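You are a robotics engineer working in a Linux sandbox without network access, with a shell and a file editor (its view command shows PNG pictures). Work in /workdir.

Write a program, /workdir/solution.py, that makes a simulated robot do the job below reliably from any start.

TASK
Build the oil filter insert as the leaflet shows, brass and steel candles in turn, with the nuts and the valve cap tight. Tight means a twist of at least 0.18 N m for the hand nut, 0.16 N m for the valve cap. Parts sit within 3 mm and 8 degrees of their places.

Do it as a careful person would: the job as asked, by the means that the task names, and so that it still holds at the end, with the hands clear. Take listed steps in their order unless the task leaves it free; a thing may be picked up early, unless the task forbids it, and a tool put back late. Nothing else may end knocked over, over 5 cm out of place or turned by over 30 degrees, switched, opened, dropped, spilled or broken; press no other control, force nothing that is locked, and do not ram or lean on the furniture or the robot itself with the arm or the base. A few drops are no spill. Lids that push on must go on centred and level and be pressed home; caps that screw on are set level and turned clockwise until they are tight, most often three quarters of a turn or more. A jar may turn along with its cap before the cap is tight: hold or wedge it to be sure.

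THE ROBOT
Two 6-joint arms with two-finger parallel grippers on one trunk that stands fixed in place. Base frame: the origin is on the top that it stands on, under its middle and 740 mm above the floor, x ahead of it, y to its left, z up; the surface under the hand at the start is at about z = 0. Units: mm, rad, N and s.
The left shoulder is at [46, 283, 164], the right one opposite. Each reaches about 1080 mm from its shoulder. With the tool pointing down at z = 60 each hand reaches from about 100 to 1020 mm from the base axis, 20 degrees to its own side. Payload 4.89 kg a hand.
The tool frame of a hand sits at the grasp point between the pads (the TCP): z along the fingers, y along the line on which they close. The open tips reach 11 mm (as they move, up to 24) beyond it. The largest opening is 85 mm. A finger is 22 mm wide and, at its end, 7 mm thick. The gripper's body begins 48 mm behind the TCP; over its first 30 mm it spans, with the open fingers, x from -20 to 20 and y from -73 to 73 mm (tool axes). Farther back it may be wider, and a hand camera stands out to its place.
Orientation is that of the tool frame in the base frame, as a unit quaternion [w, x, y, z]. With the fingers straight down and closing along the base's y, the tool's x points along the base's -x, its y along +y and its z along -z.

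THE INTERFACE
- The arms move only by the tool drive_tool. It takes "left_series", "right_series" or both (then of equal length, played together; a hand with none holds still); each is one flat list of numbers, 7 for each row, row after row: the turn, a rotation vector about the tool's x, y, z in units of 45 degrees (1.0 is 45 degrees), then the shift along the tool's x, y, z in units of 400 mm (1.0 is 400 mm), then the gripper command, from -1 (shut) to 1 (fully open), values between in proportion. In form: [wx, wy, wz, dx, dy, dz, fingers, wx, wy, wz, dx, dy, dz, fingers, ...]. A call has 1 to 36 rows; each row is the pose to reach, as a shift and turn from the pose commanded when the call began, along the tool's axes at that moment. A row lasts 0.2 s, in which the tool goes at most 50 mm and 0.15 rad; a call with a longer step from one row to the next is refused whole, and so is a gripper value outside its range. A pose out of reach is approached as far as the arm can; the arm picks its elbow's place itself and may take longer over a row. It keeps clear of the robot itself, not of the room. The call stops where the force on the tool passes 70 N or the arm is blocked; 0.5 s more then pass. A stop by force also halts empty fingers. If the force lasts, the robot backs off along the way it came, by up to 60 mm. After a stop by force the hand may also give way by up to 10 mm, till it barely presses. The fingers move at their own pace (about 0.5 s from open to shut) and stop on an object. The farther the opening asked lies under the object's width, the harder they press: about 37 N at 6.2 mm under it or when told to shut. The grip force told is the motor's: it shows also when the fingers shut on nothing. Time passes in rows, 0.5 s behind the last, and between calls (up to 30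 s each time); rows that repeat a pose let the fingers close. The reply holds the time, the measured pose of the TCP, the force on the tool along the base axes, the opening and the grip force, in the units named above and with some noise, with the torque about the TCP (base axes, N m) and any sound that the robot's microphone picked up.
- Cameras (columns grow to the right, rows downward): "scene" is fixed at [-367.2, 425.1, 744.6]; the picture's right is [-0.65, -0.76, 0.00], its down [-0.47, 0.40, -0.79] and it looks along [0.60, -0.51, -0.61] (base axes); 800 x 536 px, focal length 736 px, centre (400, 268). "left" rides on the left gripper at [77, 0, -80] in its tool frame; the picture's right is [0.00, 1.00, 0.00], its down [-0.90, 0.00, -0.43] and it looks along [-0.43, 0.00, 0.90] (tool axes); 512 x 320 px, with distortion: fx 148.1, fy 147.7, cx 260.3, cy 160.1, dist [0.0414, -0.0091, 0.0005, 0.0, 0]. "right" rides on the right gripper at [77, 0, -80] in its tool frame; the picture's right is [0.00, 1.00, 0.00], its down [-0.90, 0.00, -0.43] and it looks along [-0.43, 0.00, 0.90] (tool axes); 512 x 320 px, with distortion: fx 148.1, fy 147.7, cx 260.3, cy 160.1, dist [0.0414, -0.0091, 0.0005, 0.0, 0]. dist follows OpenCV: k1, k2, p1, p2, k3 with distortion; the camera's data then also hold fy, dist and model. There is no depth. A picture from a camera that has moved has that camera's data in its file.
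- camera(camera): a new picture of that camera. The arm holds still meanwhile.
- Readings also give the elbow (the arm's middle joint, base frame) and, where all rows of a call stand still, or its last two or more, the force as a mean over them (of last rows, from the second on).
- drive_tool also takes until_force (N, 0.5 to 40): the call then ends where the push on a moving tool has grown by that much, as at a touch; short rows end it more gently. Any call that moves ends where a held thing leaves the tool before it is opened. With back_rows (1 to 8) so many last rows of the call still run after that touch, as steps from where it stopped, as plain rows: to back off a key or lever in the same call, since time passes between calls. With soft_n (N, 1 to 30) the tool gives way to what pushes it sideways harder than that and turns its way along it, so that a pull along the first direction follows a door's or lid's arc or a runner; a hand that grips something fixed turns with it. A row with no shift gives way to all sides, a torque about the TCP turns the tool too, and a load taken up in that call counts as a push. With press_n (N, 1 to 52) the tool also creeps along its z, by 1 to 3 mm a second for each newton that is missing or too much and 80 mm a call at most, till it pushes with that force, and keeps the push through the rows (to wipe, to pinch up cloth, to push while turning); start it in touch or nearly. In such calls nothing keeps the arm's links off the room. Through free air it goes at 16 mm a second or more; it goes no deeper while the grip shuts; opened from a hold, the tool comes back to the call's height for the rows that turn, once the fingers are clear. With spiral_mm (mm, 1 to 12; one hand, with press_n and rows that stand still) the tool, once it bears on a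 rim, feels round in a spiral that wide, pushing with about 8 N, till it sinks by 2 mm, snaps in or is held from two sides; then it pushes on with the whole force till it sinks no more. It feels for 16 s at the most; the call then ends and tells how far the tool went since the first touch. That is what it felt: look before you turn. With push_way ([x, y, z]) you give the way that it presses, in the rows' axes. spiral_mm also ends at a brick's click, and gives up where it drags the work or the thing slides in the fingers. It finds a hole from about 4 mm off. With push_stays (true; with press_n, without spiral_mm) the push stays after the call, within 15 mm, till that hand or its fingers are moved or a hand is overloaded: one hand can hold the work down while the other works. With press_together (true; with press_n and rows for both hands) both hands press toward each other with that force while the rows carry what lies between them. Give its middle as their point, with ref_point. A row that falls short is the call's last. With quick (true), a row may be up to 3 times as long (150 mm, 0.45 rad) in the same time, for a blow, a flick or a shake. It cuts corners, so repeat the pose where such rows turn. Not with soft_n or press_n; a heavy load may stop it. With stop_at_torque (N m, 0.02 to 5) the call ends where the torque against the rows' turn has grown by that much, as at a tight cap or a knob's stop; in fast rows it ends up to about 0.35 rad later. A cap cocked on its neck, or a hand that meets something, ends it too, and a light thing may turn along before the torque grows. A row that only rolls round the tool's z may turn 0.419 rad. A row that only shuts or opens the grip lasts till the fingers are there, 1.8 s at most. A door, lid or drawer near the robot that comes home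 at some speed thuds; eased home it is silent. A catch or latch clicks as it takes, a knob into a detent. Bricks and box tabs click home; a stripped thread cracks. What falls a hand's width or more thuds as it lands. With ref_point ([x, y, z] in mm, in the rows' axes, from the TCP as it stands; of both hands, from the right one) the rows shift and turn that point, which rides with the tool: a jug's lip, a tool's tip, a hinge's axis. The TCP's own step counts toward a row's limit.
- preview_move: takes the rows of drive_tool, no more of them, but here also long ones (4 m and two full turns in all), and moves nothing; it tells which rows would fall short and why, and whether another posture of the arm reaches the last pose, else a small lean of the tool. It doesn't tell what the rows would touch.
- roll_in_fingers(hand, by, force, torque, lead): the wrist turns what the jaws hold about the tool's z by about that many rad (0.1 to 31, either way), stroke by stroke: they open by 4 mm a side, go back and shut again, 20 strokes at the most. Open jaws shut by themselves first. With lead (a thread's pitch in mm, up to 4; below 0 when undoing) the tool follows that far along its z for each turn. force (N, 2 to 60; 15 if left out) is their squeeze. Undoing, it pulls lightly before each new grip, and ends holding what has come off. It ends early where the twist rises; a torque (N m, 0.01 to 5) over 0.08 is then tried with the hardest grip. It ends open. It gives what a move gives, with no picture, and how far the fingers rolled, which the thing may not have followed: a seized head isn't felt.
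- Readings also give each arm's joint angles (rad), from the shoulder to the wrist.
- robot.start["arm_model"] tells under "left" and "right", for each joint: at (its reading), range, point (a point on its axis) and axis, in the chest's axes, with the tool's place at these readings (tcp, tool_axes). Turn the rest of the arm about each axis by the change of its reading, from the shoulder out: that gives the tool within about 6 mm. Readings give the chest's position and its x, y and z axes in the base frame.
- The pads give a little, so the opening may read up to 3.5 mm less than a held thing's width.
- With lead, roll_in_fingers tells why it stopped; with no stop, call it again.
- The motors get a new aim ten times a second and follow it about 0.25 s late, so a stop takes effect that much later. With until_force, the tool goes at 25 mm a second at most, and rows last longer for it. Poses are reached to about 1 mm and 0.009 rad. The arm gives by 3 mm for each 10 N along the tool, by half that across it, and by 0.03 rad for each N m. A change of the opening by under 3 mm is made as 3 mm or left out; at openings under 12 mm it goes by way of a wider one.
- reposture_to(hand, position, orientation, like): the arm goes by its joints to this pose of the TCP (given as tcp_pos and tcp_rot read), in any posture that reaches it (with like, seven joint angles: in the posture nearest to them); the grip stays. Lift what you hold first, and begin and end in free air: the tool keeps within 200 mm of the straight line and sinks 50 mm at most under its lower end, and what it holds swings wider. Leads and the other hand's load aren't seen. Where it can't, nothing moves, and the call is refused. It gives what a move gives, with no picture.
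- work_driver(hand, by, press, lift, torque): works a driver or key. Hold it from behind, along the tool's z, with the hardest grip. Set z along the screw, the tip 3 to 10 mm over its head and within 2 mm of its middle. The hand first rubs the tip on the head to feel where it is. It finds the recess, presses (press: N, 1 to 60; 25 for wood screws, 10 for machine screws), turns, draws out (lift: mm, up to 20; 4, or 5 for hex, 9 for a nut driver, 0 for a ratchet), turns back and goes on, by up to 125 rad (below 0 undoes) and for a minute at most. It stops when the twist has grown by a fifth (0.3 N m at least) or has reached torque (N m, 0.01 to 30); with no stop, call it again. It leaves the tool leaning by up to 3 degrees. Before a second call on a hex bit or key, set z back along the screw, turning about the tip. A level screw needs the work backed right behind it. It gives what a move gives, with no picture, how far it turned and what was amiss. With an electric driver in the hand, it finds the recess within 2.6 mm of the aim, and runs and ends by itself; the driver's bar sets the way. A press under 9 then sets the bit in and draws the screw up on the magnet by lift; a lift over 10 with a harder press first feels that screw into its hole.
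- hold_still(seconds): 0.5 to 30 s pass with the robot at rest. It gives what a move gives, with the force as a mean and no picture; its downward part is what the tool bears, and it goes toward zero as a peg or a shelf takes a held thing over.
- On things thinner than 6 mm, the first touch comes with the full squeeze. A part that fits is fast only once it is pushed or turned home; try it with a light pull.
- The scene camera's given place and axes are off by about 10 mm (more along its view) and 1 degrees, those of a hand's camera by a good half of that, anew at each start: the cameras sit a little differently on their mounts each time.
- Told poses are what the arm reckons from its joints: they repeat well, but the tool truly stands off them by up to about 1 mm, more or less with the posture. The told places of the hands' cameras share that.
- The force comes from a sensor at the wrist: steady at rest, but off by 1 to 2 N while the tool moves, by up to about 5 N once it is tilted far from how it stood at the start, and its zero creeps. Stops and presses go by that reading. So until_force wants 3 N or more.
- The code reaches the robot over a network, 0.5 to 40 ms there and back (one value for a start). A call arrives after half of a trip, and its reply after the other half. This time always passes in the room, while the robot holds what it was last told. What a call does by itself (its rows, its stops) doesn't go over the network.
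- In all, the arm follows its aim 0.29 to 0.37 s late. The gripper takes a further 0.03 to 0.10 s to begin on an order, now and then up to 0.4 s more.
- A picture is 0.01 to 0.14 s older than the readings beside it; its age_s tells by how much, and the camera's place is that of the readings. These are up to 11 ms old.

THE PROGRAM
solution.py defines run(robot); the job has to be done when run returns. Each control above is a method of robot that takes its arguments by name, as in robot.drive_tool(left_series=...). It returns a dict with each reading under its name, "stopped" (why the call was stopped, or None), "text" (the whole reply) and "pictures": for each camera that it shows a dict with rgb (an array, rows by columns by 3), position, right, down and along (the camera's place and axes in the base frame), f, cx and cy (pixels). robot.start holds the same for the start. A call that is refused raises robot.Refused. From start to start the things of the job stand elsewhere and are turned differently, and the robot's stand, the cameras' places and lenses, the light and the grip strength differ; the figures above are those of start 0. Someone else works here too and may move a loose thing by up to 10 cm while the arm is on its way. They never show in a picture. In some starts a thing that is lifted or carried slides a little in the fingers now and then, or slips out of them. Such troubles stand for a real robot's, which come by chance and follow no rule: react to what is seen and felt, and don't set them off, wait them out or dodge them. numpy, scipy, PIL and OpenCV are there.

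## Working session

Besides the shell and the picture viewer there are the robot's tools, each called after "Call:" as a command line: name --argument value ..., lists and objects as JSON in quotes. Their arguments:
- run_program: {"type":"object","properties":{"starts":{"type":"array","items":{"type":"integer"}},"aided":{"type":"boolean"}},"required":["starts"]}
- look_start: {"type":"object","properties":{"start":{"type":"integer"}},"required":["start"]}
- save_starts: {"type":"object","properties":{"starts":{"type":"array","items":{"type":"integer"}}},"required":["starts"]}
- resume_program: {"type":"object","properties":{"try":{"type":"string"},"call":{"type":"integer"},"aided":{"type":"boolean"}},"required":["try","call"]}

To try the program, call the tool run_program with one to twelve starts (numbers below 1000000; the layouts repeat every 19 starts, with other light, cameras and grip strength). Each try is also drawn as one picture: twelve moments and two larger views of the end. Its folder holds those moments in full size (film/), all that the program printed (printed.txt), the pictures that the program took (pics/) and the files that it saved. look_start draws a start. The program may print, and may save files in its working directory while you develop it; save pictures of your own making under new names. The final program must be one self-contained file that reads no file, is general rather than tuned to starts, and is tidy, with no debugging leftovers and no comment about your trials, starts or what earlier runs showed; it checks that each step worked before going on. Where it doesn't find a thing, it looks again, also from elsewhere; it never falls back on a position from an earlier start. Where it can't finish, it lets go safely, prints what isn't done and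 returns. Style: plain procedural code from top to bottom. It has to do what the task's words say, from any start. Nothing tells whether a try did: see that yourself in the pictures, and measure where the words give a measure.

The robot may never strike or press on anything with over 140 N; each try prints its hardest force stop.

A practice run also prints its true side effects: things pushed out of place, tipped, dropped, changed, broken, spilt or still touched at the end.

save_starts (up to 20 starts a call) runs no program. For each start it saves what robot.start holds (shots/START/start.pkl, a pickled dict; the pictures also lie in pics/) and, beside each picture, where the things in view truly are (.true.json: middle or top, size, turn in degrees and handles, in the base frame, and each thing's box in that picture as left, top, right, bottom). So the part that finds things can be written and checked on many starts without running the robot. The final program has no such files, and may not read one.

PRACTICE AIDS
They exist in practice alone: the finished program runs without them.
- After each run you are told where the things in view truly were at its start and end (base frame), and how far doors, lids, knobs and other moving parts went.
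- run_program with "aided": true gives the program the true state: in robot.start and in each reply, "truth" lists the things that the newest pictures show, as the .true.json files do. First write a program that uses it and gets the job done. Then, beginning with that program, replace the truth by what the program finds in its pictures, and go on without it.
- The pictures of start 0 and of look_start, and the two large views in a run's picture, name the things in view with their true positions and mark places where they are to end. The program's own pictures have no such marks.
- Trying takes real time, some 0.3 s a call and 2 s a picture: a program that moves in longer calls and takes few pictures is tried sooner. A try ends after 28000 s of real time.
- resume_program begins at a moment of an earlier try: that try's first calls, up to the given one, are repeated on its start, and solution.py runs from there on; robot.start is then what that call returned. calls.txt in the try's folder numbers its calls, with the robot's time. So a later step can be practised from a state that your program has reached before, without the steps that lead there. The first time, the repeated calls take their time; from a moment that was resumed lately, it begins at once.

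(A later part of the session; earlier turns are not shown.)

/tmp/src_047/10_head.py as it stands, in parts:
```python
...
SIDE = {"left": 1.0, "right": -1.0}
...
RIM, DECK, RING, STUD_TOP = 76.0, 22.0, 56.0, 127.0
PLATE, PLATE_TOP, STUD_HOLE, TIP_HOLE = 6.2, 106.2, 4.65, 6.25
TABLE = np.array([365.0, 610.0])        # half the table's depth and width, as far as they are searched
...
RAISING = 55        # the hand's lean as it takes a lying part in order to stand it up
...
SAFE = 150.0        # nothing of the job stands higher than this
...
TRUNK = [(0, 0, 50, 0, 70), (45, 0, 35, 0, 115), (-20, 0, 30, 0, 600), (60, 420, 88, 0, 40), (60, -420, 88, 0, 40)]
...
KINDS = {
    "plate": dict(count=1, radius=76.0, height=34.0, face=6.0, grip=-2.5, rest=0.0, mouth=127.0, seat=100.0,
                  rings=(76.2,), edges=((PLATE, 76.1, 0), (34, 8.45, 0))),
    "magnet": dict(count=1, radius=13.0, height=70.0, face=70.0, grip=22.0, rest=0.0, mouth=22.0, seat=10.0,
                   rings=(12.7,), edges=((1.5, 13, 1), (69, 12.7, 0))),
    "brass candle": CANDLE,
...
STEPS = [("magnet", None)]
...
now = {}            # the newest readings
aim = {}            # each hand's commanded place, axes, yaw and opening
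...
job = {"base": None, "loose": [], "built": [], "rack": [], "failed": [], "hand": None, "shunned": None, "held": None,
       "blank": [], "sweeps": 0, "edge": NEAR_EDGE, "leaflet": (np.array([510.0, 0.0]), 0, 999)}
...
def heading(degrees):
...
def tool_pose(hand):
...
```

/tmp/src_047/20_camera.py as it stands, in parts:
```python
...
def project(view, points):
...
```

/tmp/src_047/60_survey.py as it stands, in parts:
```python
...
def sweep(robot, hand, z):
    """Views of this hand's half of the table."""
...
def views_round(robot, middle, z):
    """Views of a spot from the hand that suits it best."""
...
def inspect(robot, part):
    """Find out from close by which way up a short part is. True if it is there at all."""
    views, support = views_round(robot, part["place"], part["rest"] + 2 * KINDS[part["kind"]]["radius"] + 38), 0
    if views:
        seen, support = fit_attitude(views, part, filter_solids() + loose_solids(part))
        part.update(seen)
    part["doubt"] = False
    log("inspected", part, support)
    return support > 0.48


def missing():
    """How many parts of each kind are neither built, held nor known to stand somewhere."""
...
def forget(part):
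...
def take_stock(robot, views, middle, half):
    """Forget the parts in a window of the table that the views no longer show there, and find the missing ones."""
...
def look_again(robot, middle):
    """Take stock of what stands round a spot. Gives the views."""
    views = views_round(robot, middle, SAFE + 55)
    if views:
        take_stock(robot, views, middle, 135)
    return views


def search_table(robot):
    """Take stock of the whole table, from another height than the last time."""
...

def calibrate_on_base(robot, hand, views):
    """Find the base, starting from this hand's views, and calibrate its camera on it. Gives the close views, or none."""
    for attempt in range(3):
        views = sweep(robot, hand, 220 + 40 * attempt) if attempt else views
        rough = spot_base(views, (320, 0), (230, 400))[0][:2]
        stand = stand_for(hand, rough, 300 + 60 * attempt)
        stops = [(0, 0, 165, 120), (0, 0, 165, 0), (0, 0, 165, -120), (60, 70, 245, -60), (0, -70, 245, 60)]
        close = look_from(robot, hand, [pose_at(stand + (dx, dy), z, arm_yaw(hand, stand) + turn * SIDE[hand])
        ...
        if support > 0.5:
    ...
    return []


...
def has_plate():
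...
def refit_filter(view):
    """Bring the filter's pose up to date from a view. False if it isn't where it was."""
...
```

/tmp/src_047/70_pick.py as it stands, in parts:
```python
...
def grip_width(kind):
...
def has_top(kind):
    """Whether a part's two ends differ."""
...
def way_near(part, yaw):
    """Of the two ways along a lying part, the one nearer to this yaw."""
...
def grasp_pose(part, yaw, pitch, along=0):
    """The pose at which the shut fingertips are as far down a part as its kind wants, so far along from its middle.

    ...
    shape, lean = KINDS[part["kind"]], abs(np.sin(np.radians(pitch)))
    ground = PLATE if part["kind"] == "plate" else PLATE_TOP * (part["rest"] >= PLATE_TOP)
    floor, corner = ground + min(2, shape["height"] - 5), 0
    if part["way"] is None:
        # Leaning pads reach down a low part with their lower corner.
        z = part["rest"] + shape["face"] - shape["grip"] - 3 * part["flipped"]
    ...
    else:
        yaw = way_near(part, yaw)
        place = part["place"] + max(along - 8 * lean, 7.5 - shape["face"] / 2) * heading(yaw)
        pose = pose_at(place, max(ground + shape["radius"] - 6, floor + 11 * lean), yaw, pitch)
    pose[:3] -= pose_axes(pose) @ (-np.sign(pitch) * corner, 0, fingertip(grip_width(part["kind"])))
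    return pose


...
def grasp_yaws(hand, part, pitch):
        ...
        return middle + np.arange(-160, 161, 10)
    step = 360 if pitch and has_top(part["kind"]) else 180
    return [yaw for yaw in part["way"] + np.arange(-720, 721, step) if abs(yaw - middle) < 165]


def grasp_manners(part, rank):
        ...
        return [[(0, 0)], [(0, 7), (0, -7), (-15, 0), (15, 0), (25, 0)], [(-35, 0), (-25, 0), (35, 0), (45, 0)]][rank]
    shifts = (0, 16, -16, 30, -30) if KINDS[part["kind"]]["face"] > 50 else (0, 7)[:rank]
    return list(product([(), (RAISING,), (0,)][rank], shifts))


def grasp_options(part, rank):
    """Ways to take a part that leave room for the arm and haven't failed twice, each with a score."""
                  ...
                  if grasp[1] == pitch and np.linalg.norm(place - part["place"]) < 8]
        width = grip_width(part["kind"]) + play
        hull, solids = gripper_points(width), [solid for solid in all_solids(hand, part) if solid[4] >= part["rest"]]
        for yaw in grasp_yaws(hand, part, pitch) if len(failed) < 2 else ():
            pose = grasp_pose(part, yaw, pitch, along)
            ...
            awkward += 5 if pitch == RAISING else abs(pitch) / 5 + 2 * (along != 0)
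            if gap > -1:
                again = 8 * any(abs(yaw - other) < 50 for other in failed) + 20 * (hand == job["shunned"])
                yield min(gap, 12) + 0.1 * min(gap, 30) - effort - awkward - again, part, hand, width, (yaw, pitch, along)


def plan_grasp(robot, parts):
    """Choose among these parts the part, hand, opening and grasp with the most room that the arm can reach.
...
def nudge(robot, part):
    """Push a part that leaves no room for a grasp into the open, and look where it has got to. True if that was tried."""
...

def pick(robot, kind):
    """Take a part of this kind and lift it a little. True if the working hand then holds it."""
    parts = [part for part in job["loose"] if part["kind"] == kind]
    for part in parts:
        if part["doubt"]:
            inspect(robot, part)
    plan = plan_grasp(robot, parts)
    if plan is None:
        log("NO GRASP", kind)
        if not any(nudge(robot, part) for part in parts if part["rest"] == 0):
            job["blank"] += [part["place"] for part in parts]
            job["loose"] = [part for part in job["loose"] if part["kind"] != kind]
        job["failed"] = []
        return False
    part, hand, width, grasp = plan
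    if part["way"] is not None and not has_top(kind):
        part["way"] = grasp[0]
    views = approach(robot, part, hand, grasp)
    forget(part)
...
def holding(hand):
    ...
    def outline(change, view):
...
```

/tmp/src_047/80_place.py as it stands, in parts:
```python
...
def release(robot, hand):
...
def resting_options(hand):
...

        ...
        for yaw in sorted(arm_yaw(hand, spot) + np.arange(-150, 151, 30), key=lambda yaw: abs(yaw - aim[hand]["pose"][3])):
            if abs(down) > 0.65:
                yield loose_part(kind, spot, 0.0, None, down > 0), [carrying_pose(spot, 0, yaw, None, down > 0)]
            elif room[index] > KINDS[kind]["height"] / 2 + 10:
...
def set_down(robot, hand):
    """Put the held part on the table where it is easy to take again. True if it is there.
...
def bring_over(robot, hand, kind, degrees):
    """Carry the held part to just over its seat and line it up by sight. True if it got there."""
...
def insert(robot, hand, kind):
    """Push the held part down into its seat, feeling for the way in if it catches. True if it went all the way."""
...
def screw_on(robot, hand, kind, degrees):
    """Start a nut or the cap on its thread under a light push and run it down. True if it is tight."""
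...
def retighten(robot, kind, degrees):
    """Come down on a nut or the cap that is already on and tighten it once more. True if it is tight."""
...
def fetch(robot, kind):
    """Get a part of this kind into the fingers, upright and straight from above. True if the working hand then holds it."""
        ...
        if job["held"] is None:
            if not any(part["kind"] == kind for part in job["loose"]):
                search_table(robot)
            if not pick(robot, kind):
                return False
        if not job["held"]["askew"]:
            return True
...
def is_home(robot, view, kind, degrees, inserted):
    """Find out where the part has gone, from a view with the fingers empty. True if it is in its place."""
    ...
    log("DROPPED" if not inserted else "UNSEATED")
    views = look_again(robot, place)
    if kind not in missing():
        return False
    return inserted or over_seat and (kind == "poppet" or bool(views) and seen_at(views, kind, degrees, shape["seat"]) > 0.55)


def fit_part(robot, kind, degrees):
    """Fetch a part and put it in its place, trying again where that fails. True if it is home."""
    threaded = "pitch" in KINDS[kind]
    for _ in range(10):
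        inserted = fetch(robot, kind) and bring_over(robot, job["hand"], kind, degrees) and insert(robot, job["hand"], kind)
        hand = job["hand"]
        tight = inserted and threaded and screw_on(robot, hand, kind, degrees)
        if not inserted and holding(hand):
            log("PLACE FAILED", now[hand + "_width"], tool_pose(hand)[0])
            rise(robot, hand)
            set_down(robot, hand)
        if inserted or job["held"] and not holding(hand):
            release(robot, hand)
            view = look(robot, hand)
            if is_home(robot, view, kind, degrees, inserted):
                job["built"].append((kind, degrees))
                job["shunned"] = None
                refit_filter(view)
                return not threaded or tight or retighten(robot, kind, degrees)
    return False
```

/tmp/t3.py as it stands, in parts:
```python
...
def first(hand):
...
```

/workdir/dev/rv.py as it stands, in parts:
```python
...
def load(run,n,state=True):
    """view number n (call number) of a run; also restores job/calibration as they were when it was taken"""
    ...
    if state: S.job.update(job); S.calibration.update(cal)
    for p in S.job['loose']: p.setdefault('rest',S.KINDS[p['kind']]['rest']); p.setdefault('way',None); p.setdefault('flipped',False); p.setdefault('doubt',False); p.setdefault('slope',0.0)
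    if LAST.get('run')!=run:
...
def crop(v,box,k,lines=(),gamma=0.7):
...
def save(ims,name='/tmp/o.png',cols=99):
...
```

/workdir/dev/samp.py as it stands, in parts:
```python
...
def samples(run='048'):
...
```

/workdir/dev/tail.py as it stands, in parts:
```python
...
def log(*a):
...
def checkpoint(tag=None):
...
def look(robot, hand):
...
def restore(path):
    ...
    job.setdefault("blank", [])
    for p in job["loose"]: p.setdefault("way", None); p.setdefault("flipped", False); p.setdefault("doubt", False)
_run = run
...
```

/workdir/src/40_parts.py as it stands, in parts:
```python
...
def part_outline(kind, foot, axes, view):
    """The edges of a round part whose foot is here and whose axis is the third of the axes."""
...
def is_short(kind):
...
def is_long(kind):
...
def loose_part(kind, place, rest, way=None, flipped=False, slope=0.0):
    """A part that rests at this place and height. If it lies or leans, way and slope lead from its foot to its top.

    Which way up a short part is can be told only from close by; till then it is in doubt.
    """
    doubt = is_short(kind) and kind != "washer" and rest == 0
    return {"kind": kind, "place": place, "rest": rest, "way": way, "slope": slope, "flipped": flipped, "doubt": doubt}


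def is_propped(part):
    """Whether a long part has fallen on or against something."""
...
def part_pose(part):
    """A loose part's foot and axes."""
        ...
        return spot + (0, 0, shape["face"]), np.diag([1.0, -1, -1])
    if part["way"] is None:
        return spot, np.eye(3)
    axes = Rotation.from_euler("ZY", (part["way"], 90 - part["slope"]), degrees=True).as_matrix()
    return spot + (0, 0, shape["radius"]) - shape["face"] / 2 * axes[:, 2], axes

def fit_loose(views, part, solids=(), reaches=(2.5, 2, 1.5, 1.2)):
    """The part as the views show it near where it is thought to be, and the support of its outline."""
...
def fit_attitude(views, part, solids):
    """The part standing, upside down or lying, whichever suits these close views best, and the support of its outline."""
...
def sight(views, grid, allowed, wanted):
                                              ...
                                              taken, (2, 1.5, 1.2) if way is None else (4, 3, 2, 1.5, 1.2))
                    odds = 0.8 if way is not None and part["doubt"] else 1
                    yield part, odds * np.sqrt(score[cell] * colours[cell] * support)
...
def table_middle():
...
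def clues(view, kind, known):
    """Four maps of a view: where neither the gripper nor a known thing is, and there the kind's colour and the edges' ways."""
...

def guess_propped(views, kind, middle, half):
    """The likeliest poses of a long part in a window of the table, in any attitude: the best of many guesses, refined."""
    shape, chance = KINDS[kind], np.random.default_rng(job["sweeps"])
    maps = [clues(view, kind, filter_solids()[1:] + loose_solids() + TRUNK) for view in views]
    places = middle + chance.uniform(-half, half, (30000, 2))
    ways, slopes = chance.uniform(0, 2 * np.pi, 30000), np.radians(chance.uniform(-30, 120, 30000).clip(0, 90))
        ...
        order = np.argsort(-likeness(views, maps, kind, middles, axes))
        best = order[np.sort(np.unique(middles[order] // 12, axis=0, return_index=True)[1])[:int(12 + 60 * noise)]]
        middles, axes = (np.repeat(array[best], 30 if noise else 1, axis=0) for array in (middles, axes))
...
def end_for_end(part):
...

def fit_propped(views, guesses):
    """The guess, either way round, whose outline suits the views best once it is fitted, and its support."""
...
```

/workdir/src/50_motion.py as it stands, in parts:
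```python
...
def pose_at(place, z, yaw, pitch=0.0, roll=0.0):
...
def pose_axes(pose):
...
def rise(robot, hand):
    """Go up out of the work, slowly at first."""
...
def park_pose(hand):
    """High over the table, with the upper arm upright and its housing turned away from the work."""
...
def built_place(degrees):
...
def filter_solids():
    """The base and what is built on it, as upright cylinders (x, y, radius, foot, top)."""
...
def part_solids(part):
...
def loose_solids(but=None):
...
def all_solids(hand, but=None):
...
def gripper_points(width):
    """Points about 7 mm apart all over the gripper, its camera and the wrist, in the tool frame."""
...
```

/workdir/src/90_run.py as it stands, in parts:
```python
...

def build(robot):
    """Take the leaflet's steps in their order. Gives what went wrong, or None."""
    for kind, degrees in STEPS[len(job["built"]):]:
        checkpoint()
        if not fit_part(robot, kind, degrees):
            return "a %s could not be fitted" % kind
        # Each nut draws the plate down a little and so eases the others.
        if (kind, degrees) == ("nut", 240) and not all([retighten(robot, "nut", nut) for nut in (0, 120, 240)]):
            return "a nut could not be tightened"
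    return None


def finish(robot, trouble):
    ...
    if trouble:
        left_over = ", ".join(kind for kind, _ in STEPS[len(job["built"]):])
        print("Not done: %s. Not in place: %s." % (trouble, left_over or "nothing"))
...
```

```bash
cd /workdir && cat > dev/t_tip.py <<'E'
from samp import *
S.log=lambda *a:None
ims=[]
for run,kind,a,b,c,t,k in samples():
    if 'candle' not in kind or t==0: continue
    va=[load(run,n) for n in a]; vb=[load(run,n) for n in b]
    g=S.guess_propped(va+vb,kind,c[:2],60)
    p,s=S.fit_propped(va+vb,g[:6])
    res=[]
    for q in (p,S.end_for_end(p)):
        f,ax=S.part_pose(q)
        r=[S.fit_loose(va+vb,{**q,'place':q['place']+d*ax[:2,2],'rest':q['rest']+d*ax[2,2]},S.filter_solids()+S.loose_solids(),(3,2,1.5,1.2)) for d in (-10,-5,0,5,10)]
        res.append(max(r,key=lambda x:x[1])); print(run,kind,t,round(90-q['slope']),np.array([x[1] for x in r]))
    q=min(res,key=lambda x:abs(90-x[0]['slope']-t) if t!=90 else -x[1])[0]
    for v in vb[:4]:
        pp=S.project(v,c[None])[0].astype(int); x0,y0=np.clip(pp[0]-40,0,512-80),np.clip(pp[1]-40,0,320-80)
        l,w=S.part_outline(kind,*S.part_pose(q),v)
        ims.append(crop(v,(x0,y0,x0+80,y0+80),4,[(l[w>0],(255,0,255))],0.8))
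save(ims,'/tmp/o.png',4)
E
cd dev && python t_tip.py
```

```text
048_start0 steel candle 90 91 [0.53 0.82 0.82 0.82 0.49]
048_start0 steel candle 90 89 [0.64 0.64 0.6  0.6  0.6 ]
048_start3 brass candle 111 68 [0.62 0.62 0.68 0.61 0.6 ]
048_start3 brass candle 111 112 [0.83 0.83 0.54 0.59 0.58]
048_start5 steel candle 97 98 [0.45 0.7  0.7  0.7  0.44]
048_start5 steel candle 97 82 [0.58 0.58 0.51 0.51 0.51]
048_start7 steel candle 110 110 [0.51 0.72 0.73 0.73 0.5 ]
048_start7 steel candle 110 70 [0.55 0.55 0.43 0.52 0.52]
```

View /tmp/o.png

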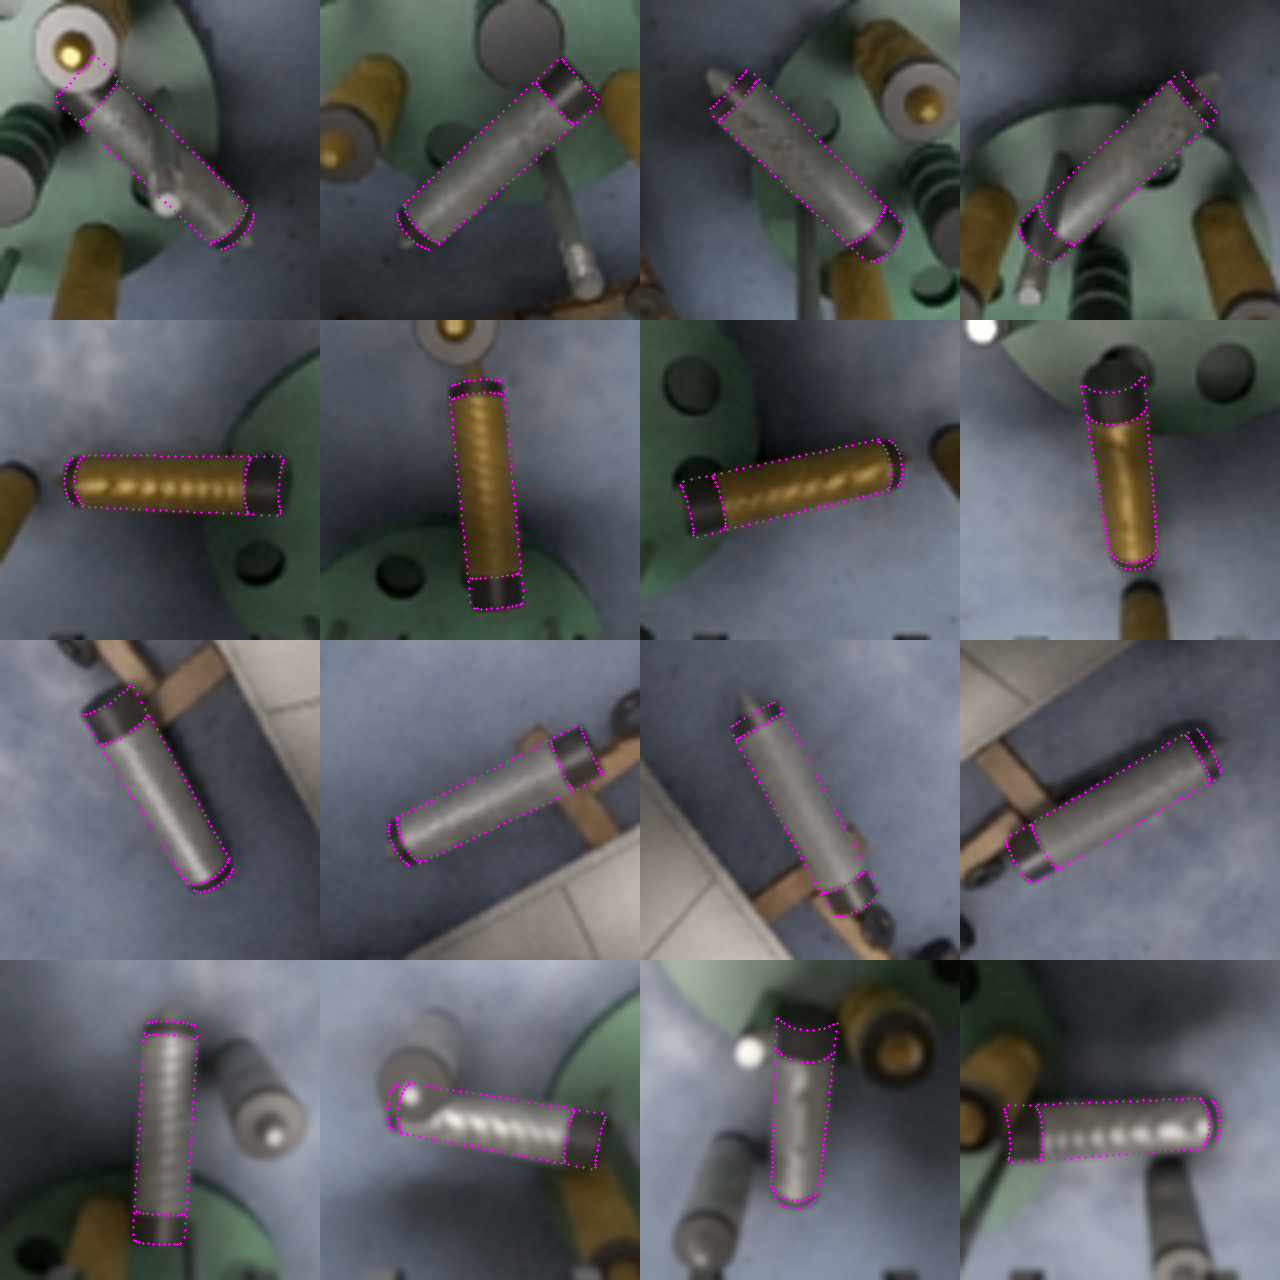

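```bash
cd /workdir && python - <<'E'
def sub(p, pairs):
    s=open(p).read()
    for a,b in pairs:
        assert s.count(a)==1,(p,a,s.count(a))
        s=s.replace(a,b)
    open(p,'w').write(s)

sub('src/40_parts.py',[
('''    Which way up a short part is can be told only from close by; till then it is in doubt.
    """
    doubt = is_short(kind) and kind != "washer" and rest == 0
''','''    Which way up a short part is, and whether a long one lies flat, can be told only from close by; till then it is in doubt.
    """
    doubt = kind != "washer" and rest == 0 and (is_short(kind) or way is not None)
'''),
('''0.8 if way is not None and part["doubt"] else 1''','''0.8 if way is not None and part["doubt"] and is_short(kind) else 1'''),
('''def guess_propped(views, kind, middle, half):''','''def guess_poses(views, kind, middle, half, known):'''),
('''    maps = [clues(view, kind, filter_solids()[1:] + loose_solids() + TRUNK) for view in views]
''','''    maps = [clues(view, kind, known[1:] + TRUNK) for view in views]
'''),
('''[:int(12 + 60 * noise)]]''','''[:6 + 60 * noise]]'''),
])
s=open('src/40_parts.py').read()
s=s[:s.index('def fit_propped')]+'''def fit_fallen(views, kind, middle, half, known):
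    """The long part in a window of the table whose outline suits the views best, and the support of that outline.

    known are the filter's base and the other things that stand there, as upright cylinders.
    """
    def best_fit(guesses):
        fits = [fit_loose(views, guess, known, (4, 3, 2, 1.5, 1.2)) for guess in guesses]
        return max(fits, key=lambda found: found[1] - any(np.hypot(*(found[0]["place"] - (x, y))) < radius
                                                          for x, y, radius, _, _ in known[1:]))

    part = best_fit(guess_poses(views, kind, middle, half, known))[0]
    axis, ends = part_pose(part)[1][:, 2], [part, end_for_end(part)]
    part, support = best_fit([{**end, "place": end["place"] + shift * axis[:2], "rest": end["rest"] + shift * axis[2]}
                              for end in ends if has_top(kind) or end["slope"] >= 0 for shift in (-12, -6, 0, 6, 12)])
    foot, axes = part_pose(part)
    if axes[2, 2] > 0.997:
        return loose_part(kind, part["place"], foot[2] * (foot[2] > 4)), support
    if part["rest"] < 2.5:
        return loose_part(kind, part["place"], 0.0, part["way"]), support
    return part, support
'''
open('src/40_parts.py','w').write(s)

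sub('src/60_survey.py',[
('''    """Find out from close by which way up a short part is. True if it is there at all."""
    views, support = views_round(robot, part["place"], part["rest"] + 2 * KINDS[part["kind"]]["radius"] + 38), 0
    if views:
        seen, support = fit_attitude(views, part, filter_solids() + loose_solids(part))
        part.update(seen)
''','''    """Find out from close by how a part rests. True if it is there at all."""
    kind, known, support = part["kind"], filter_solids() + loose_solids(part), 0
    views = views_round(robot, part["place"], SAFE + 25 if is_long(kind) else part["rest"] + 2 * KINDS[kind]["radius"] + 38)
    if views:
        seen, support = fit_fallen(views, kind, part["place"], 30, known) if is_long(kind) else fit_attitude(views, part, known)
        part.update(seen if support > 0.48 or is_short(kind) else {})
'''),
('''    """Take stock of what stands round a spot. Gives the views."""
    views = views_round(robot, middle, SAFE + 55)
    if views:
        take_stock(robot, views, middle, 135)
    return views
''','''    """Take stock of what stands, lies or leans round a spot. Gives the views."""
    views = views_round(robot, middle, SAFE + 55)
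    if views:
        take_stock(robot, views, middle, 135)
        for kind in filter(is_long, missing()):
            part, support = fit_fallen(views, kind, middle, 150, filter_solids() + loose_solids())
            log("   fallen?", part, support)
            if support > 0.48 and inspect(robot, part):
                job["loose"].append(part)
    return views


def look_for_fallen(robot, kind, spots):
    """Look round those of the spots that it takes to find a missing long part."""
    for spot in spots:
        if is_long(kind) and kind in missing():
            look_again(robot, spot)
'''),
])

sub('src/70_pick.py',[
('''    ground = PLATE if part["kind"] == "plate" else PLATE_TOP * (part["rest"] >= PLATE_TOP)
    floor, corner = ground + min(2, shape["height"] - 5), 0
    if part["way"] is None:
''','''    if part["way"] is None:
        ground = PLATE if part["kind"] == "plate" else PLATE_TOP * (part["rest"] >= PLATE_TOP)
        floor = ground + min(2, shape["height"] - 5)
'''),
('''        yaw = way_near(part, yaw)
        place = part["place"] + max(along - 8 * lean, 7.5 - shape["face"] / 2) * heading(yaw)
        pose = pose_at(place, max(ground + shape["radius"] - 6, floor + 11 * lean), yaw, pitch)
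''','''        yaw, axis, corner = way_near(part, yaw), part_pose(part)[1][:, 2], 0
        along = max(along - 8 * lean * np.sign(pitch), 7.5 - shape["face"] / 2) * np.sign(axis[:2] @ heading(yaw))
        under = np.r_[part["place"], part["rest"]] + along * axis
        pose = pose_at(under, under[2] + max(shape["radius"] - 6, 2 + 11 * lean), yaw, pitch)
'''),
('''    step = 360 if pitch and has_top(part["kind"]) else 180
''','''    step = 360 if pitch == RAISING and has_top(part["kind"]) else 180
'''),
('''    shifts = (0, 16, -16, 30, -30) if KINDS[part["kind"]]["face"] > 50 else (0, 7)[:rank]
    return list(product([(), (RAISING,), (0,)][rank], shifts))
''','''    shifts = (0, 16, -16, 30, -30) if is_long(part["kind"]) else (0, 7)[:rank]
    if is_propped(part):
        return list(product([(), (RAISING, 0), (20, -20, 38, -38)][rank], shifts + (40, -40) * has_top(part["kind"])))
    return list(product([(), (RAISING,), (0,)][rank], shifts))


def suits(part, pose, hull):
    """Whether a propped part stays clear of the palm at this pose and, if it has a top, isn't taken from its foot's end."""
    shape, (foot, axes) = KINDS[part["kind"]], part_pose(part)
    x, y, z = ((pose[:3] + hull @ pose_axes(pose).T - foot) @ axes).T
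    inside = (np.hypot(x, y) < shape["radius"] + 1) & (z > -5) & (z < shape["height"] + 5)
    return not inside.any() and (not has_top(part["kind"]) or pose_axes(pose)[:, 2] @ axes[:, 2] < 0.75)
'''),
('''        width = grip_width(part["kind"]) + play
        hull, solids = gripper_points(width), [solid for solid in all_solids(hand, part) if solid[4] >= part["rest"]]
''','''        width, lowest = grip_width(part["kind"]) + play, min(solid[3] for solid in part_solids(part))
        hull, solids = gripper_points(width), [solid for solid in all_solids(hand, part) if solid[4] >= lowest]
'''),
('''            if gap > -1:
                again''','''            if gap > -1 and (not is_propped(part) or suits(part, pose, hull)):
                again'''),
('''def pick(robot, kind):
    """Take a part of this kind and lift it a little. True if the working hand then holds it."""
    parts = [part for part in job["loose"] if part["kind"] == kind]
    for part in parts:
        if part["doubt"]:
            inspect(robot, part)
    plan = plan_grasp(robot, parts)
    if plan is None:
        log("NO GRASP", kind)
        if not any(nudge(robot, part) for part in parts if part["rest"] == 0):
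            job["blank"] += [part["place"] for part in parts]
            job["loose"] = [part for part in job["loose"] if part["kind"] != kind]
        job["failed"] = []
        return False
    part, hand, width, grasp = plan
    if part["way"] is not None and not has_top(kind):
        part["way"] = grasp[0]
''','''def on_filter(part):
    return is_propped(part) and np.linalg.norm(part["place"] - job["base"][:2]) < RIM + 50


def make_room(robot, part):
    """Deal with a part that leaves no room for a grasp. True if anything was tried.

    On the table it is pushed into the open; on the filter, its nearest neighbour is to be taken out again first.
    """
    if not on_filter(part):
        return part["rest"] < DECK and nudge(robot, part)
    if has_plate() or not job["built"]:
        return False
    kind, degrees = min(job["built"], key=lambda step: np.linalg.norm(built_place(step[1]) - part["place"]))
    log("UNBUILD", kind, degrees)
    job["built"].remove((kind, degrees))
    job["loose"].append(loose_part(kind, built_place(degrees), KINDS[kind]["seat"]))
    return True


def pick(robot, parts):
    """Take one of these parts and lift it a little. True if the working hand then holds it."""
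    for part in parts:
        if part["doubt"]:
            inspect(robot, part)
    plan = plan_grasp(robot, parts)
    if plan is None:
        log("NO GRASP", [part["kind"] for part in parts])
        if not any(make_room(robot, part) for part in parts):
            for part in parts:
                job["blank"].append(part["place"])
                forget(part)
        job["failed"] = []
        return False
    part, hand, width, grasp = plan
    kind, fingers = part["kind"], pose_axes(grasp_pose(part, *grasp))[:, 2]
    if part["way"] is not None and not has_top(kind) and fingers @ part_pose(part)[1][:, 2] > 0:
        part.update(end_for_end(part))
'''),
])

sub('src/80_place.py',[
('''            if abs(down) > 0.65:
''','''            if down < -0.65 or down > 0.65 and is_short(kind):
'''),
('''            if not any(part["kind"] == kind for part in job["loose"]):
                search_table(robot)
            if not pick(robot, kind):
''','''            if not any(part["kind"] == kind for part in job["loose"]):
                search_table(robot)
                look_for_fallen(robot, kind, [job["base"][:2]] + [np.array(spot[:2]) for spot in job["rack"][4:29:20]])
            if not pick(robot, [part for part in job["loose"] if part["kind"] == kind]):
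'''),
('''    views = look_again(robot, place)
    if kind not in missing():
''','''    views = look_again(robot, place)
    look_for_fallen(robot, kind, [job["base"][:2]])
    if kind not in missing():
'''),
])
s=open('src/80_place.py').read()
s=s[:s.index('def fit_part(')]+'''def fit_part(robot, kind, degrees):
    """Try to fetch a part and put it in its place; if it gets there, it counts as built. False if it then won't go tight."""
    threaded = "pitch" in KINDS[kind]
    inserted = fetch(robot, kind) and bring_over(robot, job["hand"], kind, degrees) and insert(robot, job["hand"], kind)
    hand = job["hand"]
    tight = inserted and threaded and screw_on(robot, hand, kind, degrees)
    if not inserted and holding(hand):
        log("PLACE FAILED", now[hand + "_width"], tool_pose(hand)[0])
        rise(robot, hand)
        set_down(robot, hand)
    if inserted or job["held"] and not holding(hand):
        release(robot, hand)
        view = look(robot, hand)
        if is_home(robot, view, kind, degrees, inserted):
            job["built"].append((kind, degrees))
            job["shunned"] = None
            refit_filter(view)
            return not threaded or tight or retighten(robot, kind, degrees)
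    return True


def clear_filter(robot):
    """Put what has fallen on the filter back on the table."""
    for _ in range(12):
        strays = list(filter(on_filter, job["loose"]))
        if strays and pick(robot, strays) and not set_down(robot, job["hand"]):
            if job["held"]:
                release(robot, job["hand"])
            look_again(robot, aim[job["hand"]]["pose"][:2])
'''
open('src/80_place.py','w').write(s)

sub('src/90_run.py',[
('''def build(robot):
    """Take the leaflet's steps in their order. Gives what went wrong, or None."""
    for kind, degrees in STEPS[len(job["built"]):]:
        checkpoint()
        if not fit_part(robot, kind, degrees):
            return "a %s could not be fitted" % kind
        # Each nut draws the plate down a little and so eases the others.
        if (kind, degrees) == ("nut", 240) and not all([retighten(robot, "nut", nut) for nut in (0, 120, 240)]):
            return "a nut could not be tightened"
    return None
''','''def steps_left():
    return [step for step in STEPS if step not in job["built"]]


def build(robot):
    """Take the leaflet's steps in their order, each up to ten times. Gives what went wrong, or None."""
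    tried = []
    while steps_left():
        checkpoint()
        clear_filter(robot)
        kind, degrees = step = steps_left()[0]
        if tried.count(step) == 10:
            return "a %s could not be fitted" % kind
        tried.append(step)
        if not fit_part(robot, kind, degrees):
            return "a %s could not be tightened" % kind
        # Each nut draws the plate down a little and so eases the others.
        if job["built"][-1:] == [step] == [("nut", 240)] and not all([retighten(robot, kind, nut) for nut in (0, 120, 240)]):
            return "a nut could not be tightened"
    return None
'''),
('''for kind, _ in STEPS[len(job["built"]):])''','''for kind, _ in steps_left())'''),
])
E
./build.sh dev/tail.py
cat > dev/t_prop.py <<'E'
from samp import *
import time
S.log=lambda *a:None
def desc(p):
    f,ax=S.part_pose(p); return f+ax[:,2]*S.KINDS[p['kind']]['height']/2, np.degrees(np.arccos(ax[2,2]))
for run,kind,a,b,c,t,k in samples():
    va=[load(run,n) for n in a]; vb=[load(run,n) for n in b]
    mid=S.job['base'][:2] if np.linalg.norm(c[:2]-S.job['base'][:2])<130 else c[:2]+(-50,40)
    known=S.filter_solids()+S.loose_solids()
    t0=time.time(); p,s=S.fit_fallen(va,kind,mid,150,known); t1=time.time()
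    q,s2=S.fit_fallen(vb,kind,p['place'],30,known)
    for h in S.SIDE: S.aim[h]={'pose':S.park_pose(h)}
    opts=[sorted(S.grasp_options(q,r),key=lambda o:-o[0]) for r in range(3)]
    false=[S.fit_fallen(va,kk,mid,150,known+S.part_solids(q))[1] for kk in ('magnet','steel candle','brass candle','spacer')] if k==0 else []
    print(run[9:],kind[:6],k,'| %.2f'%s,(desc(p)[0]-c).round(),'| %.2f'%s2,(desc(q)[0]-c).round(1),'tilt %.0f/%d'%(desc(q)[1],t),'t %.1f'%(t1-t0),'built',len(S.job['built']),[(round(o[0][0]),o[0][4][1:]) if o else None for o in opts],np.array(false))
E
cd dev && python t_prop.py
```

```text
0 steel  0 | 0.87 [ 1. -0.  0.] | 0.74 [ 0.7 -0.3  0.1] tilt 90/90 t 1.5 built 5 [None, (5, (55, 16)), (1, (-20, -40))] [0.41 0.42 0.42 0.14]
0 spacer 1 | 0.85 [ 1. -1.  1.] | 0.91 [ 1.  -0.6  0.2] tilt 0/0 t 0.9 built 5 [(2, (0, 0)), (1, (15, 0)), (-1, (-25, 0))] []
1 spacer 0 | 0.86 [0. 0. 1.] | 0.90 [0.3 0.1 0.6] tilt 0/0 t 1.0 built 5 [None, (-2, (0, -7)), (-11, (45, 0))] [0.3  0.27 0.36 0.27]
2 spacer 0 | 0.76 [ 0. -0.  0.] | 0.79 [ 0.7 -0.5  0. ] tilt 86/86 t 0.9 built 8 [None, None, None] [0.4  0.33 0.28 0.25]
3 brass  0 | 0.69 [2. 0. 1.] | 0.82 [ 0.1  0.2 -0.1] tilt 112/111 t 1.6 built 1 [None, (3, (0, 16)), (0, (20, -40))] [0.25 0.28 0.28 0.22]
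3 steel  1 | 0.77 [-0. -1.  0.] | 0.81 [-0.  -0.4  0.5] tilt 0/0 t 1.5 built 1 [(12, (0, 0)), (10, (0, 7)), (7, (-25, 0))] []
4 magnet 0 | 0.77 [-0. -0.  1.] | 0.80 [0.1 0.2 0.1] tilt 0/0 t 0.9 built 0 [(13, (0, 0)), (11, (0, 7)), (3, (-25, 0))] [0.92 0.31 0.35 0.22]
4 brass  1 | 0.79 [ 1. -0. -0.] | 0.81 [ 0.7 -0.4  0.3] tilt 0/0 t 1.4 built 0 [(13, (0, 0)), (11, (0, -7)), (9, (-25, 0))] []
4 spacer 2 | 0.72 [ 1.  1. -1.] | 0.92 [0.7 0.6 0.1] tilt 20/21 t 1.0 built 0 [None, (0, (0, 0)), (6, (20, 0))] []
5 spacer 0 | 0.87 [ 1. -0. -0.] | 0.90 [ 0.6 -0.2  0.2] tilt 0/0 t 1.0 built 3 [(-3, (0, 0)), (1, (0, -7)), (-3, (-25, 0))] [0.82 0.64 0.39 0.22]
5 steel  1 | 0.54 [ 2. -8. -3.] | 0.58 [ 2.4  0.7 -5. ] tilt 90/97 t 1.8 built 3 [None, None, (12, (0, 0))] []
6 brass  0 | 0.79 [ 0. -1. -0.] | 0.82 [-0.1 -0.5  0. ] tilt 0/0 t 1.5 built 3 [(13, (0, 0)), (10, (0, 7)), (5, (-25, 0))] [0.55 0.29 0.29 0.24]
6 steel  1 | 0.84 [ 0. -0. -0.] | 0.76 [ 0.3 -0.3  0. ] tilt 0/0 t 1.8 built 3 [(11, (0, 0)), (9, (0, -7)), (7, (-25, 0))] []
7 steel  0 | 0.67 [-1.  0. -0.] | 0.77 [-0.9  0.3  0.6] tilt 110/110 t 1.6 built 4 [None, None, None] [0.3  0.31 0.27 0.22]
7 spacer 1 | 0.77 [-2.  1.  0.] | 0.86 [-0.9  0.6  0.8] tilt 78/77 t 1.1 built 4 [None, (-3, (0, 0)), (-1, (20, -16))] []
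8 steel  0 | 0.81 [1. 0. 1.] | 0.84 [0.7 0.5 0.5] tilt 0/0 t 1.6 built 4 [(13, (0, 0)), (10, (0, 7)), (7, (-25, 0))] [0.4  0.41 0.4  0.25]
8 spacer 1 | 0.90 [ 0. -0.  1.] | 0.88 [ 0.5 -0.1  0.4] tilt 0/0 t 1.1 built 4 [(-4, (0, 0)), (0, (0, -7)), (-6, (-25, 0))] []
9 spacer 0 | 0.93 [0. 1. 1.] | 0.87 [0.4 0.6 0.5] tilt 77/75 t 1.0 built 8 [None, (1, (0, 16)), (-6, (38, -30))] [0.35 0.37 0.36 0.43]
```

```bash
cd /workdir && cat > /tmp/sub.py <<'E'
def sub(p, pairs):
    s=open(p).read()
    for a,b in pairs:
        assert s.count(a)==1,(p,a,s.count(a))
        s=s.replace(a,b)
    open(p,'w').write(s)
def cut(p, a, b, new):
    s=open(p).read(); i=s.index(a); j=s.index(b,i) if b else len(s)
    open(p,'w').write(s[:i]+new+s[j:])
E
python - <<'E'
import sys; sys.path.insert(0,'/tmp')
from sub import *
sub('src/40_parts.py',[
('''        fits = [fit_loose(views, guess, known, (4, 3, 2, 1.5, 1.2)) for guess in guesses]
        return max(fits, key=lambda found: found[1] - any(np.hypot(*(found[0]["place"] - (x, y))) < radius
                                                          for x, y, radius, _, _ in known[1:]))
''','''        fits = [fit_loose(views, guess, known, reaches) for guess in guesses for reaches in ((4, 3, 2, 1.2), (2, 1.5, 1.2))]
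        return max(((found, support * all(np.hypot(*(found["place"] - other[:2])) > other[2] for other in known[1:]))
                    for found, support in fits), key=lambda pair: pair[1])
'''),
('''    return {"kind": kind, "place": place, "rest": rest, "way": way, "slope": slope, "flipped": flipped, "doubt": doubt}
''','''    return {"kind": kind, "place": place, "rest": rest, "way": way, "slope": slope, "flipped": flipped, "doubt": doubt,
            "in the way": False}
'''),
])
cut('src/70_pick.py','def on_filter(part):','def pick(robot','''def shift_neighbour(part):
    """Choose the standing part, loose or built, that most keeps the fingers from a propped one: it is to be moved first."""
    def gain(other):
        loose, built = job["loose"], job["built"]
        job["loose"] = [kept for kept in loose if kept is not other[0]]
        job["built"] = [kept for kept in built if kept != other[1]]
        best = max([option[0] for rank in range(3) for option in grasp_options(part, rank)], default=-99)
        job["loose"], job["built"] = loose, built
        return best - np.linalg.norm(other[0]["place"] - part["place"]) / 20

    others = [(other, None) for other in job["loose"] if other["way"] is None and other["rest"] == 0]
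    others += [(loose_part(kind, built_place(degrees), KINDS[kind]["seat"]), (kind, degrees)) for kind, degrees in job["built"]]
    others = [other for other in others if is_long(other[0]["kind"]) and not other[0]["in the way"]
              and np.linalg.norm(other[0]["place"] - part["place"]) < 110]
    if not others:
        return False
    neighbour, step = max(others, key=gain)
    log("SHIFT", neighbour["kind"], neighbour["place"], step)
    neighbour["in the way"] = True
    if step:
        job["built"].remove(step)
        job["loose"].append(neighbour)
    return True


''')
sub('src/70_pick.py',[
('''        if not any(make_room(robot, part) for part in parts):
''','''        if not (any(nudge(robot, part) for part in parts if part["rest"] == 0)
                or any(shift_neighbour(part) for part in parts if is_propped(part))):
'''),
])
cut('src/80_place.py','def clear_filter(',None,'''def clear_strays(robot):
    """Put the parts that have fallen on or against something on a free spot of the table, and so their neighbours if need be."""
    for _ in range(14):
        strays = [part for part in job["loose"] if is_propped(part) or part["in the way"]]
        if strays and pick(robot, strays) and not set_down(robot, job["hand"]):
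            kind = job["held"] and job["held"]["kind"]
            if kind:
                release(robot, job["hand"])
            look_again(robot, aim[job["hand"]]["pose"][:2])
''')
E
sed -i 's/clear_filter/clear_strays/' src/90_run.py; grep -n "def set_down" -A26 src/80_place.py | head -5
```

```text
49:def set_down(robot, hand):
50-    """Put the held part on the table where it is easy to take again. True if it is there.
51-
52-    If no such spot can be reached, the part is lowered where it is till it touches, and let go.
53-    """
```

```bash
cd /workdir && python - <<'E'
import sys; sys.path.insert(0,'/tmp')
from sub import *
cut('src/80_place.py','def clear_strays(',None,'''def clear_strays(robot):
    """Put the parts that have fallen on or against something on free spots of the table, and so what is in their way."""
    for _ in range(14):
        strays = [part for part in job["loose"] if is_propped(part) or part["in the way"]]
        if strays and pick(robot, strays):
            hand, kind = job["hand"], job["held"]["kind"]
            for _ in range(3):
                if holding(hand):
                    rise(robot, hand)
                    set_down(robot, hand)
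            if job["held"]:
                release(robot, hand)
                look_for_dropped(robot, kind, aim[hand]["pose"][:2])
''')
sub('src/80_place.py',[
('''    views = look_again(robot, place)
    look_for_fallen(robot, kind, [job["base"][:2]])
''','''    views = look_for_dropped(robot, kind, place)
'''),
('''                search_table(robot)
                look_for_fallen(robot, kind, [job["base"][:2]] + [np.array(spot[:2]) for spot in job["rack"][4:29:20]])
''','''                search_table(robot, kind)
'''),
])
cut('src/60_survey.py','def look_for_fallen(','def calibrate_on_base','''def look_for_dropped(robot, kind, place):
    """Look for a part round where it was lost; a long one may also have toppled on the filter. Gives the first views."""
    views = look_again(robot, place)
    if is_long(kind) and kind in missing() and np.linalg.norm(place - job["base"][:2]) > 40:
        look_again(robot, job["base"][:2])
    return views


def search_table(robot, kind):
    """Take stock of the whole table, from another height than the last time, then of what a long part may lean on."""
    job["sweeps"] += 1
    hands, z = sorted(SIDE, key=lambda hand: hand != job["hand"]), (215, 180, 250)[job["sweeps"] % 3]
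    views = [view for hand in hands for view in sweep(robot, hand, z)]
    if views:
        take_stock(robot, views, table_middle(), TABLE)
    props = [job["base"], *job["rack"][4:29:20], *(part["place"] for part in job["loose"] if part["kind"] == "plate")]
    for prop in props:
        if is_long(kind) and not any(part["kind"] == kind for part in job["loose"]):
            look_again(robot, np.array(prop[:2]))


''')
E
sed -i 's/p.setdefault("doubt", False)/p.setdefault("doubt", False); p.setdefault("slope", 0.0); p.setdefault("in the way", False)/' dev/tail.py
sed -i "s/p.setdefault('slope',0.0)/p.setdefault('slope',0.0); p.setdefault('in the way',False)/" dev/rv.py
./build.sh dev/tail.py; cd dev; python t_prop.py | cut -c1-95,125-; cat > t_one.py <<'E'
from samp import *
S.log=lambda *a:print(*a)
for run,kind,a,b,c,t,k in samples():
    if (run[9:],kind[:5]) not in (('5','steel'),('7','steel'),('2','space')): continue
    va=[load(run,n) for n in a]; vb=[load(run,n) for n in b]
    known=S.filter_solids()+S.loose_solids()
    for g in S.guess_poses(vb,kind,c[:2],30,known)[:6*(run[9:]=='5')]:
        p,s=S.fit_loose(vb,g,known,(4,3,2,1.2)); print(g['place'],'%.1f %.0f %.0f'%(g['rest'],g['way'],g['slope']),'->',p['place'],'%.1f %.0f %.0f %.2f'%(p['rest'],p['way'],p['slope'],s))
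    q,s2=S.fit_fallen(vb,kind,c[:2],30,known); print(q,s2)
    for h in S.SIDE: S.aim[h]={'pose':S.park_pose(h)}
    S.job['loose'].append(q)
    for _ in range(8):
        opts=sorted([o for r in range(3) for o in S.grasp_options(q,r)],key=lambda o:-o[0])
        if opts: print('grasp',opts[0][0],opts[0][2:]); break
        if not S.shift_neighbour(q): break
        S.job['loose']=[p for p in S.job['loose'] if not p['in the way']]
E
python t_one.py
```

```text
0 steel  0 | 0.87 [ 1. -0.  1.] | 0.75 [ 0.7 -0.3  0.1] tilt 90/90 t 1.8 built 5 [None, (5, (558 0.32 0.42 0.16]
0 spacer 1 | 0.85 [ 1. -1.  1.] | 0.91 [ 0.9 -0.6  0.2] tilt 0/0 t 1.0 built 5 [(2, (0, 0)), (1]
1 spacer 0 | 0.85 [0. 0. 1.] | 0.88 [0.5 0.1 0.5] tilt 0/0 t 1.2 built 5 [None, (-2, (0, -7)), 
2 spacer 0 | 0.80 [ 0. -0.  0.] | 0.78 [ 0.9 -0.6 -0. ] tilt 86/86 t 1.1 built 8 [None, None, N
3 brass  0 | 0.69 [2. 0. 1.] | 0.83 [ 0.1  0.2 -0.1] tilt 112/111 t 1.9 built 1 [None, (3, (0, .28 0.29 0.22]
3 steel  1 | 0.77 [-0. -1.  0.] | 0.83 [-0.  -0.3  0.4] tilt 0/0 t 1.8 built 1 [(12, (0, 0)), (]
4 magnet 0 | 0.77 [-0.  0.  1.] | 0.81 [0.  0.2 0.2] tilt 0/0 t 1.1 built 0 [(13, (0, 0)), (11,4 0.39 0.36 0.21]
4 brass  1 | 0.79 [ 1. -0. -0.] | 0.81 [ 0.7 -0.4  0.3] tilt 0/0 t 1.8 built 0 [(13, (0, 0)), ([]
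4 spacer 2 | 0.71 [ 1.  1. -1.] | 0.93 [0.7 0.6 0.1] tilt 20/21 t 1.2 built 0 [None, (0, (0, 0)
5 spacer 0 | 0.88 [ 1. -0. -0.] | 0.90 [ 0.6 -0.1  0.2] tilt 0/0 t 1.2 built 3 [(-3, (0, 0)), ([0.81 0.6  0.42 0.21]
5 steel  1 | 0.52 [11. 12. -5.] | 0.72 [ 0.8 -0.5 -0.1] tilt 98/97 t 2.1 built 3 [None, (13, (0
6 brass  0 | 0.79 [ 0. -1. -0.] | 0.82 [-0.1 -0.5  0.1] tilt 0/0 t 1.8 built 3 [(13, (0, 0)), (0.56 0.31 0.26 0.23]
6 steel  1 | 0.85 [ 0. -0. -0.] | 0.77 [ 0.3 -0.3  0.1] tilt 0/0 t 2.1 built 3 [(11, (0, 0)), (]
7 steel  0 | 0.68 [-1.  0. -0.] | 0.77 [-0.9  0.3  0.6] tilt 110/110 t 1.8 built 4 [None, None,
7 spacer 1 | 0.77 [-2.  0.  0.] | 0.86 [-0.8  0.6  0.6] tilt 78/77 t 1.3 built 4 [None, (-3, (0
8 steel  0 | 0.82 [1. 0. 1.] | 0.85 [0.8 0.4 0.5] tilt 0/0 t 1.8 built 4 [(13, (0, 0)), (10, (0.36 0.4  0.26]
8 spacer 1 | 0.90 [ 0. -0.  1.] | 0.87 [ 0.3 -0.4  0.4] tilt 0/0 t 1.3 built 4 [(-4, (0, 0)), ( []
9 spacer 0 | 0.93 [0. 1. 1.] | 0.87 [0.3 0.6 0.4] tilt 77/75 t 1.2 built 8 [None, (1, (0, 16)),0.31 0.42]
{'kind': 'spacer', 'place': array([309.72, 105.48]), 'rest': np.float64(24.955993807640645), 'way': np.float64(-13.080314835897404), 'slope': np.float64(3.979481631164783), 'flipped': False, 'doubt': np.False_, 'in the way': False} 0.7758767894446977
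SHIFT spacer [297.69 130.28] ('spacer', 0)
SHIFT steel candle [334.36 119.2 ] ('steel candle', 320)
SHIFT brass candle [355.33  87.15] ('brass candle', 280)
grasp -8.343409520754975 ('left', 30.0, (np.float64(-13.080314835897404), 55, 30))
[ 470.41 -188.87] 3.7 -92 -12 -> [ 470.56 -192.09] 2.1 -92 -13 0.58
[ 474.96 -179.44] -10.7 -95 -5 -> [ 474.23 -183.49] -14.3 -96 6 0.29
[ 475.24 -179.26] -11.8 86 5 -> [ 474.4  -179.51] -11.8 86 -2 0.26
[ 470.83 -189.64] -0.9 -92 -16 -> [ 470.59 -192.03] 1.9 -92 -13 0.57
[ 474.94 -180.71] -11.3 86 2 -> [ 474.44 -179.64] -11.7 85 -2 0.27
[ 469.74 -192.41] 3.8 87 14 -> [ 469.76 -189.6 ] 6.0 85 8 0.46
{'kind': 'steel candle', 'place': array([ 470.53, -192.1 ]), 'rest': 0.0, 'way': np.float64(-92.33361927425244), 'slope': 0.0, 'flipped': False, 'doubt': True, 'in the way': False} 0.5824149736651668
grasp 12.232549610367439 ('right', 34.0, (np.float64(87.66638072574756), 0, 0))
{'kind': 'steel candle', 'place': array([ 305.12, -118.84]), 'rest': np.float64(15.373205472638544), 'way': np.float64(258.58352235724806), 'slope': np.float64(-19.741633548953313), 'flipped': False, 'doubt': np.False_, 'in the way': False} 0.7694129005529601
SHIFT steel candle [ 270.65 -140.52] None
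grasp 6.966159933598439 ('left', 34.0, (np.float64(78.58352235724806), 0, -30))
```

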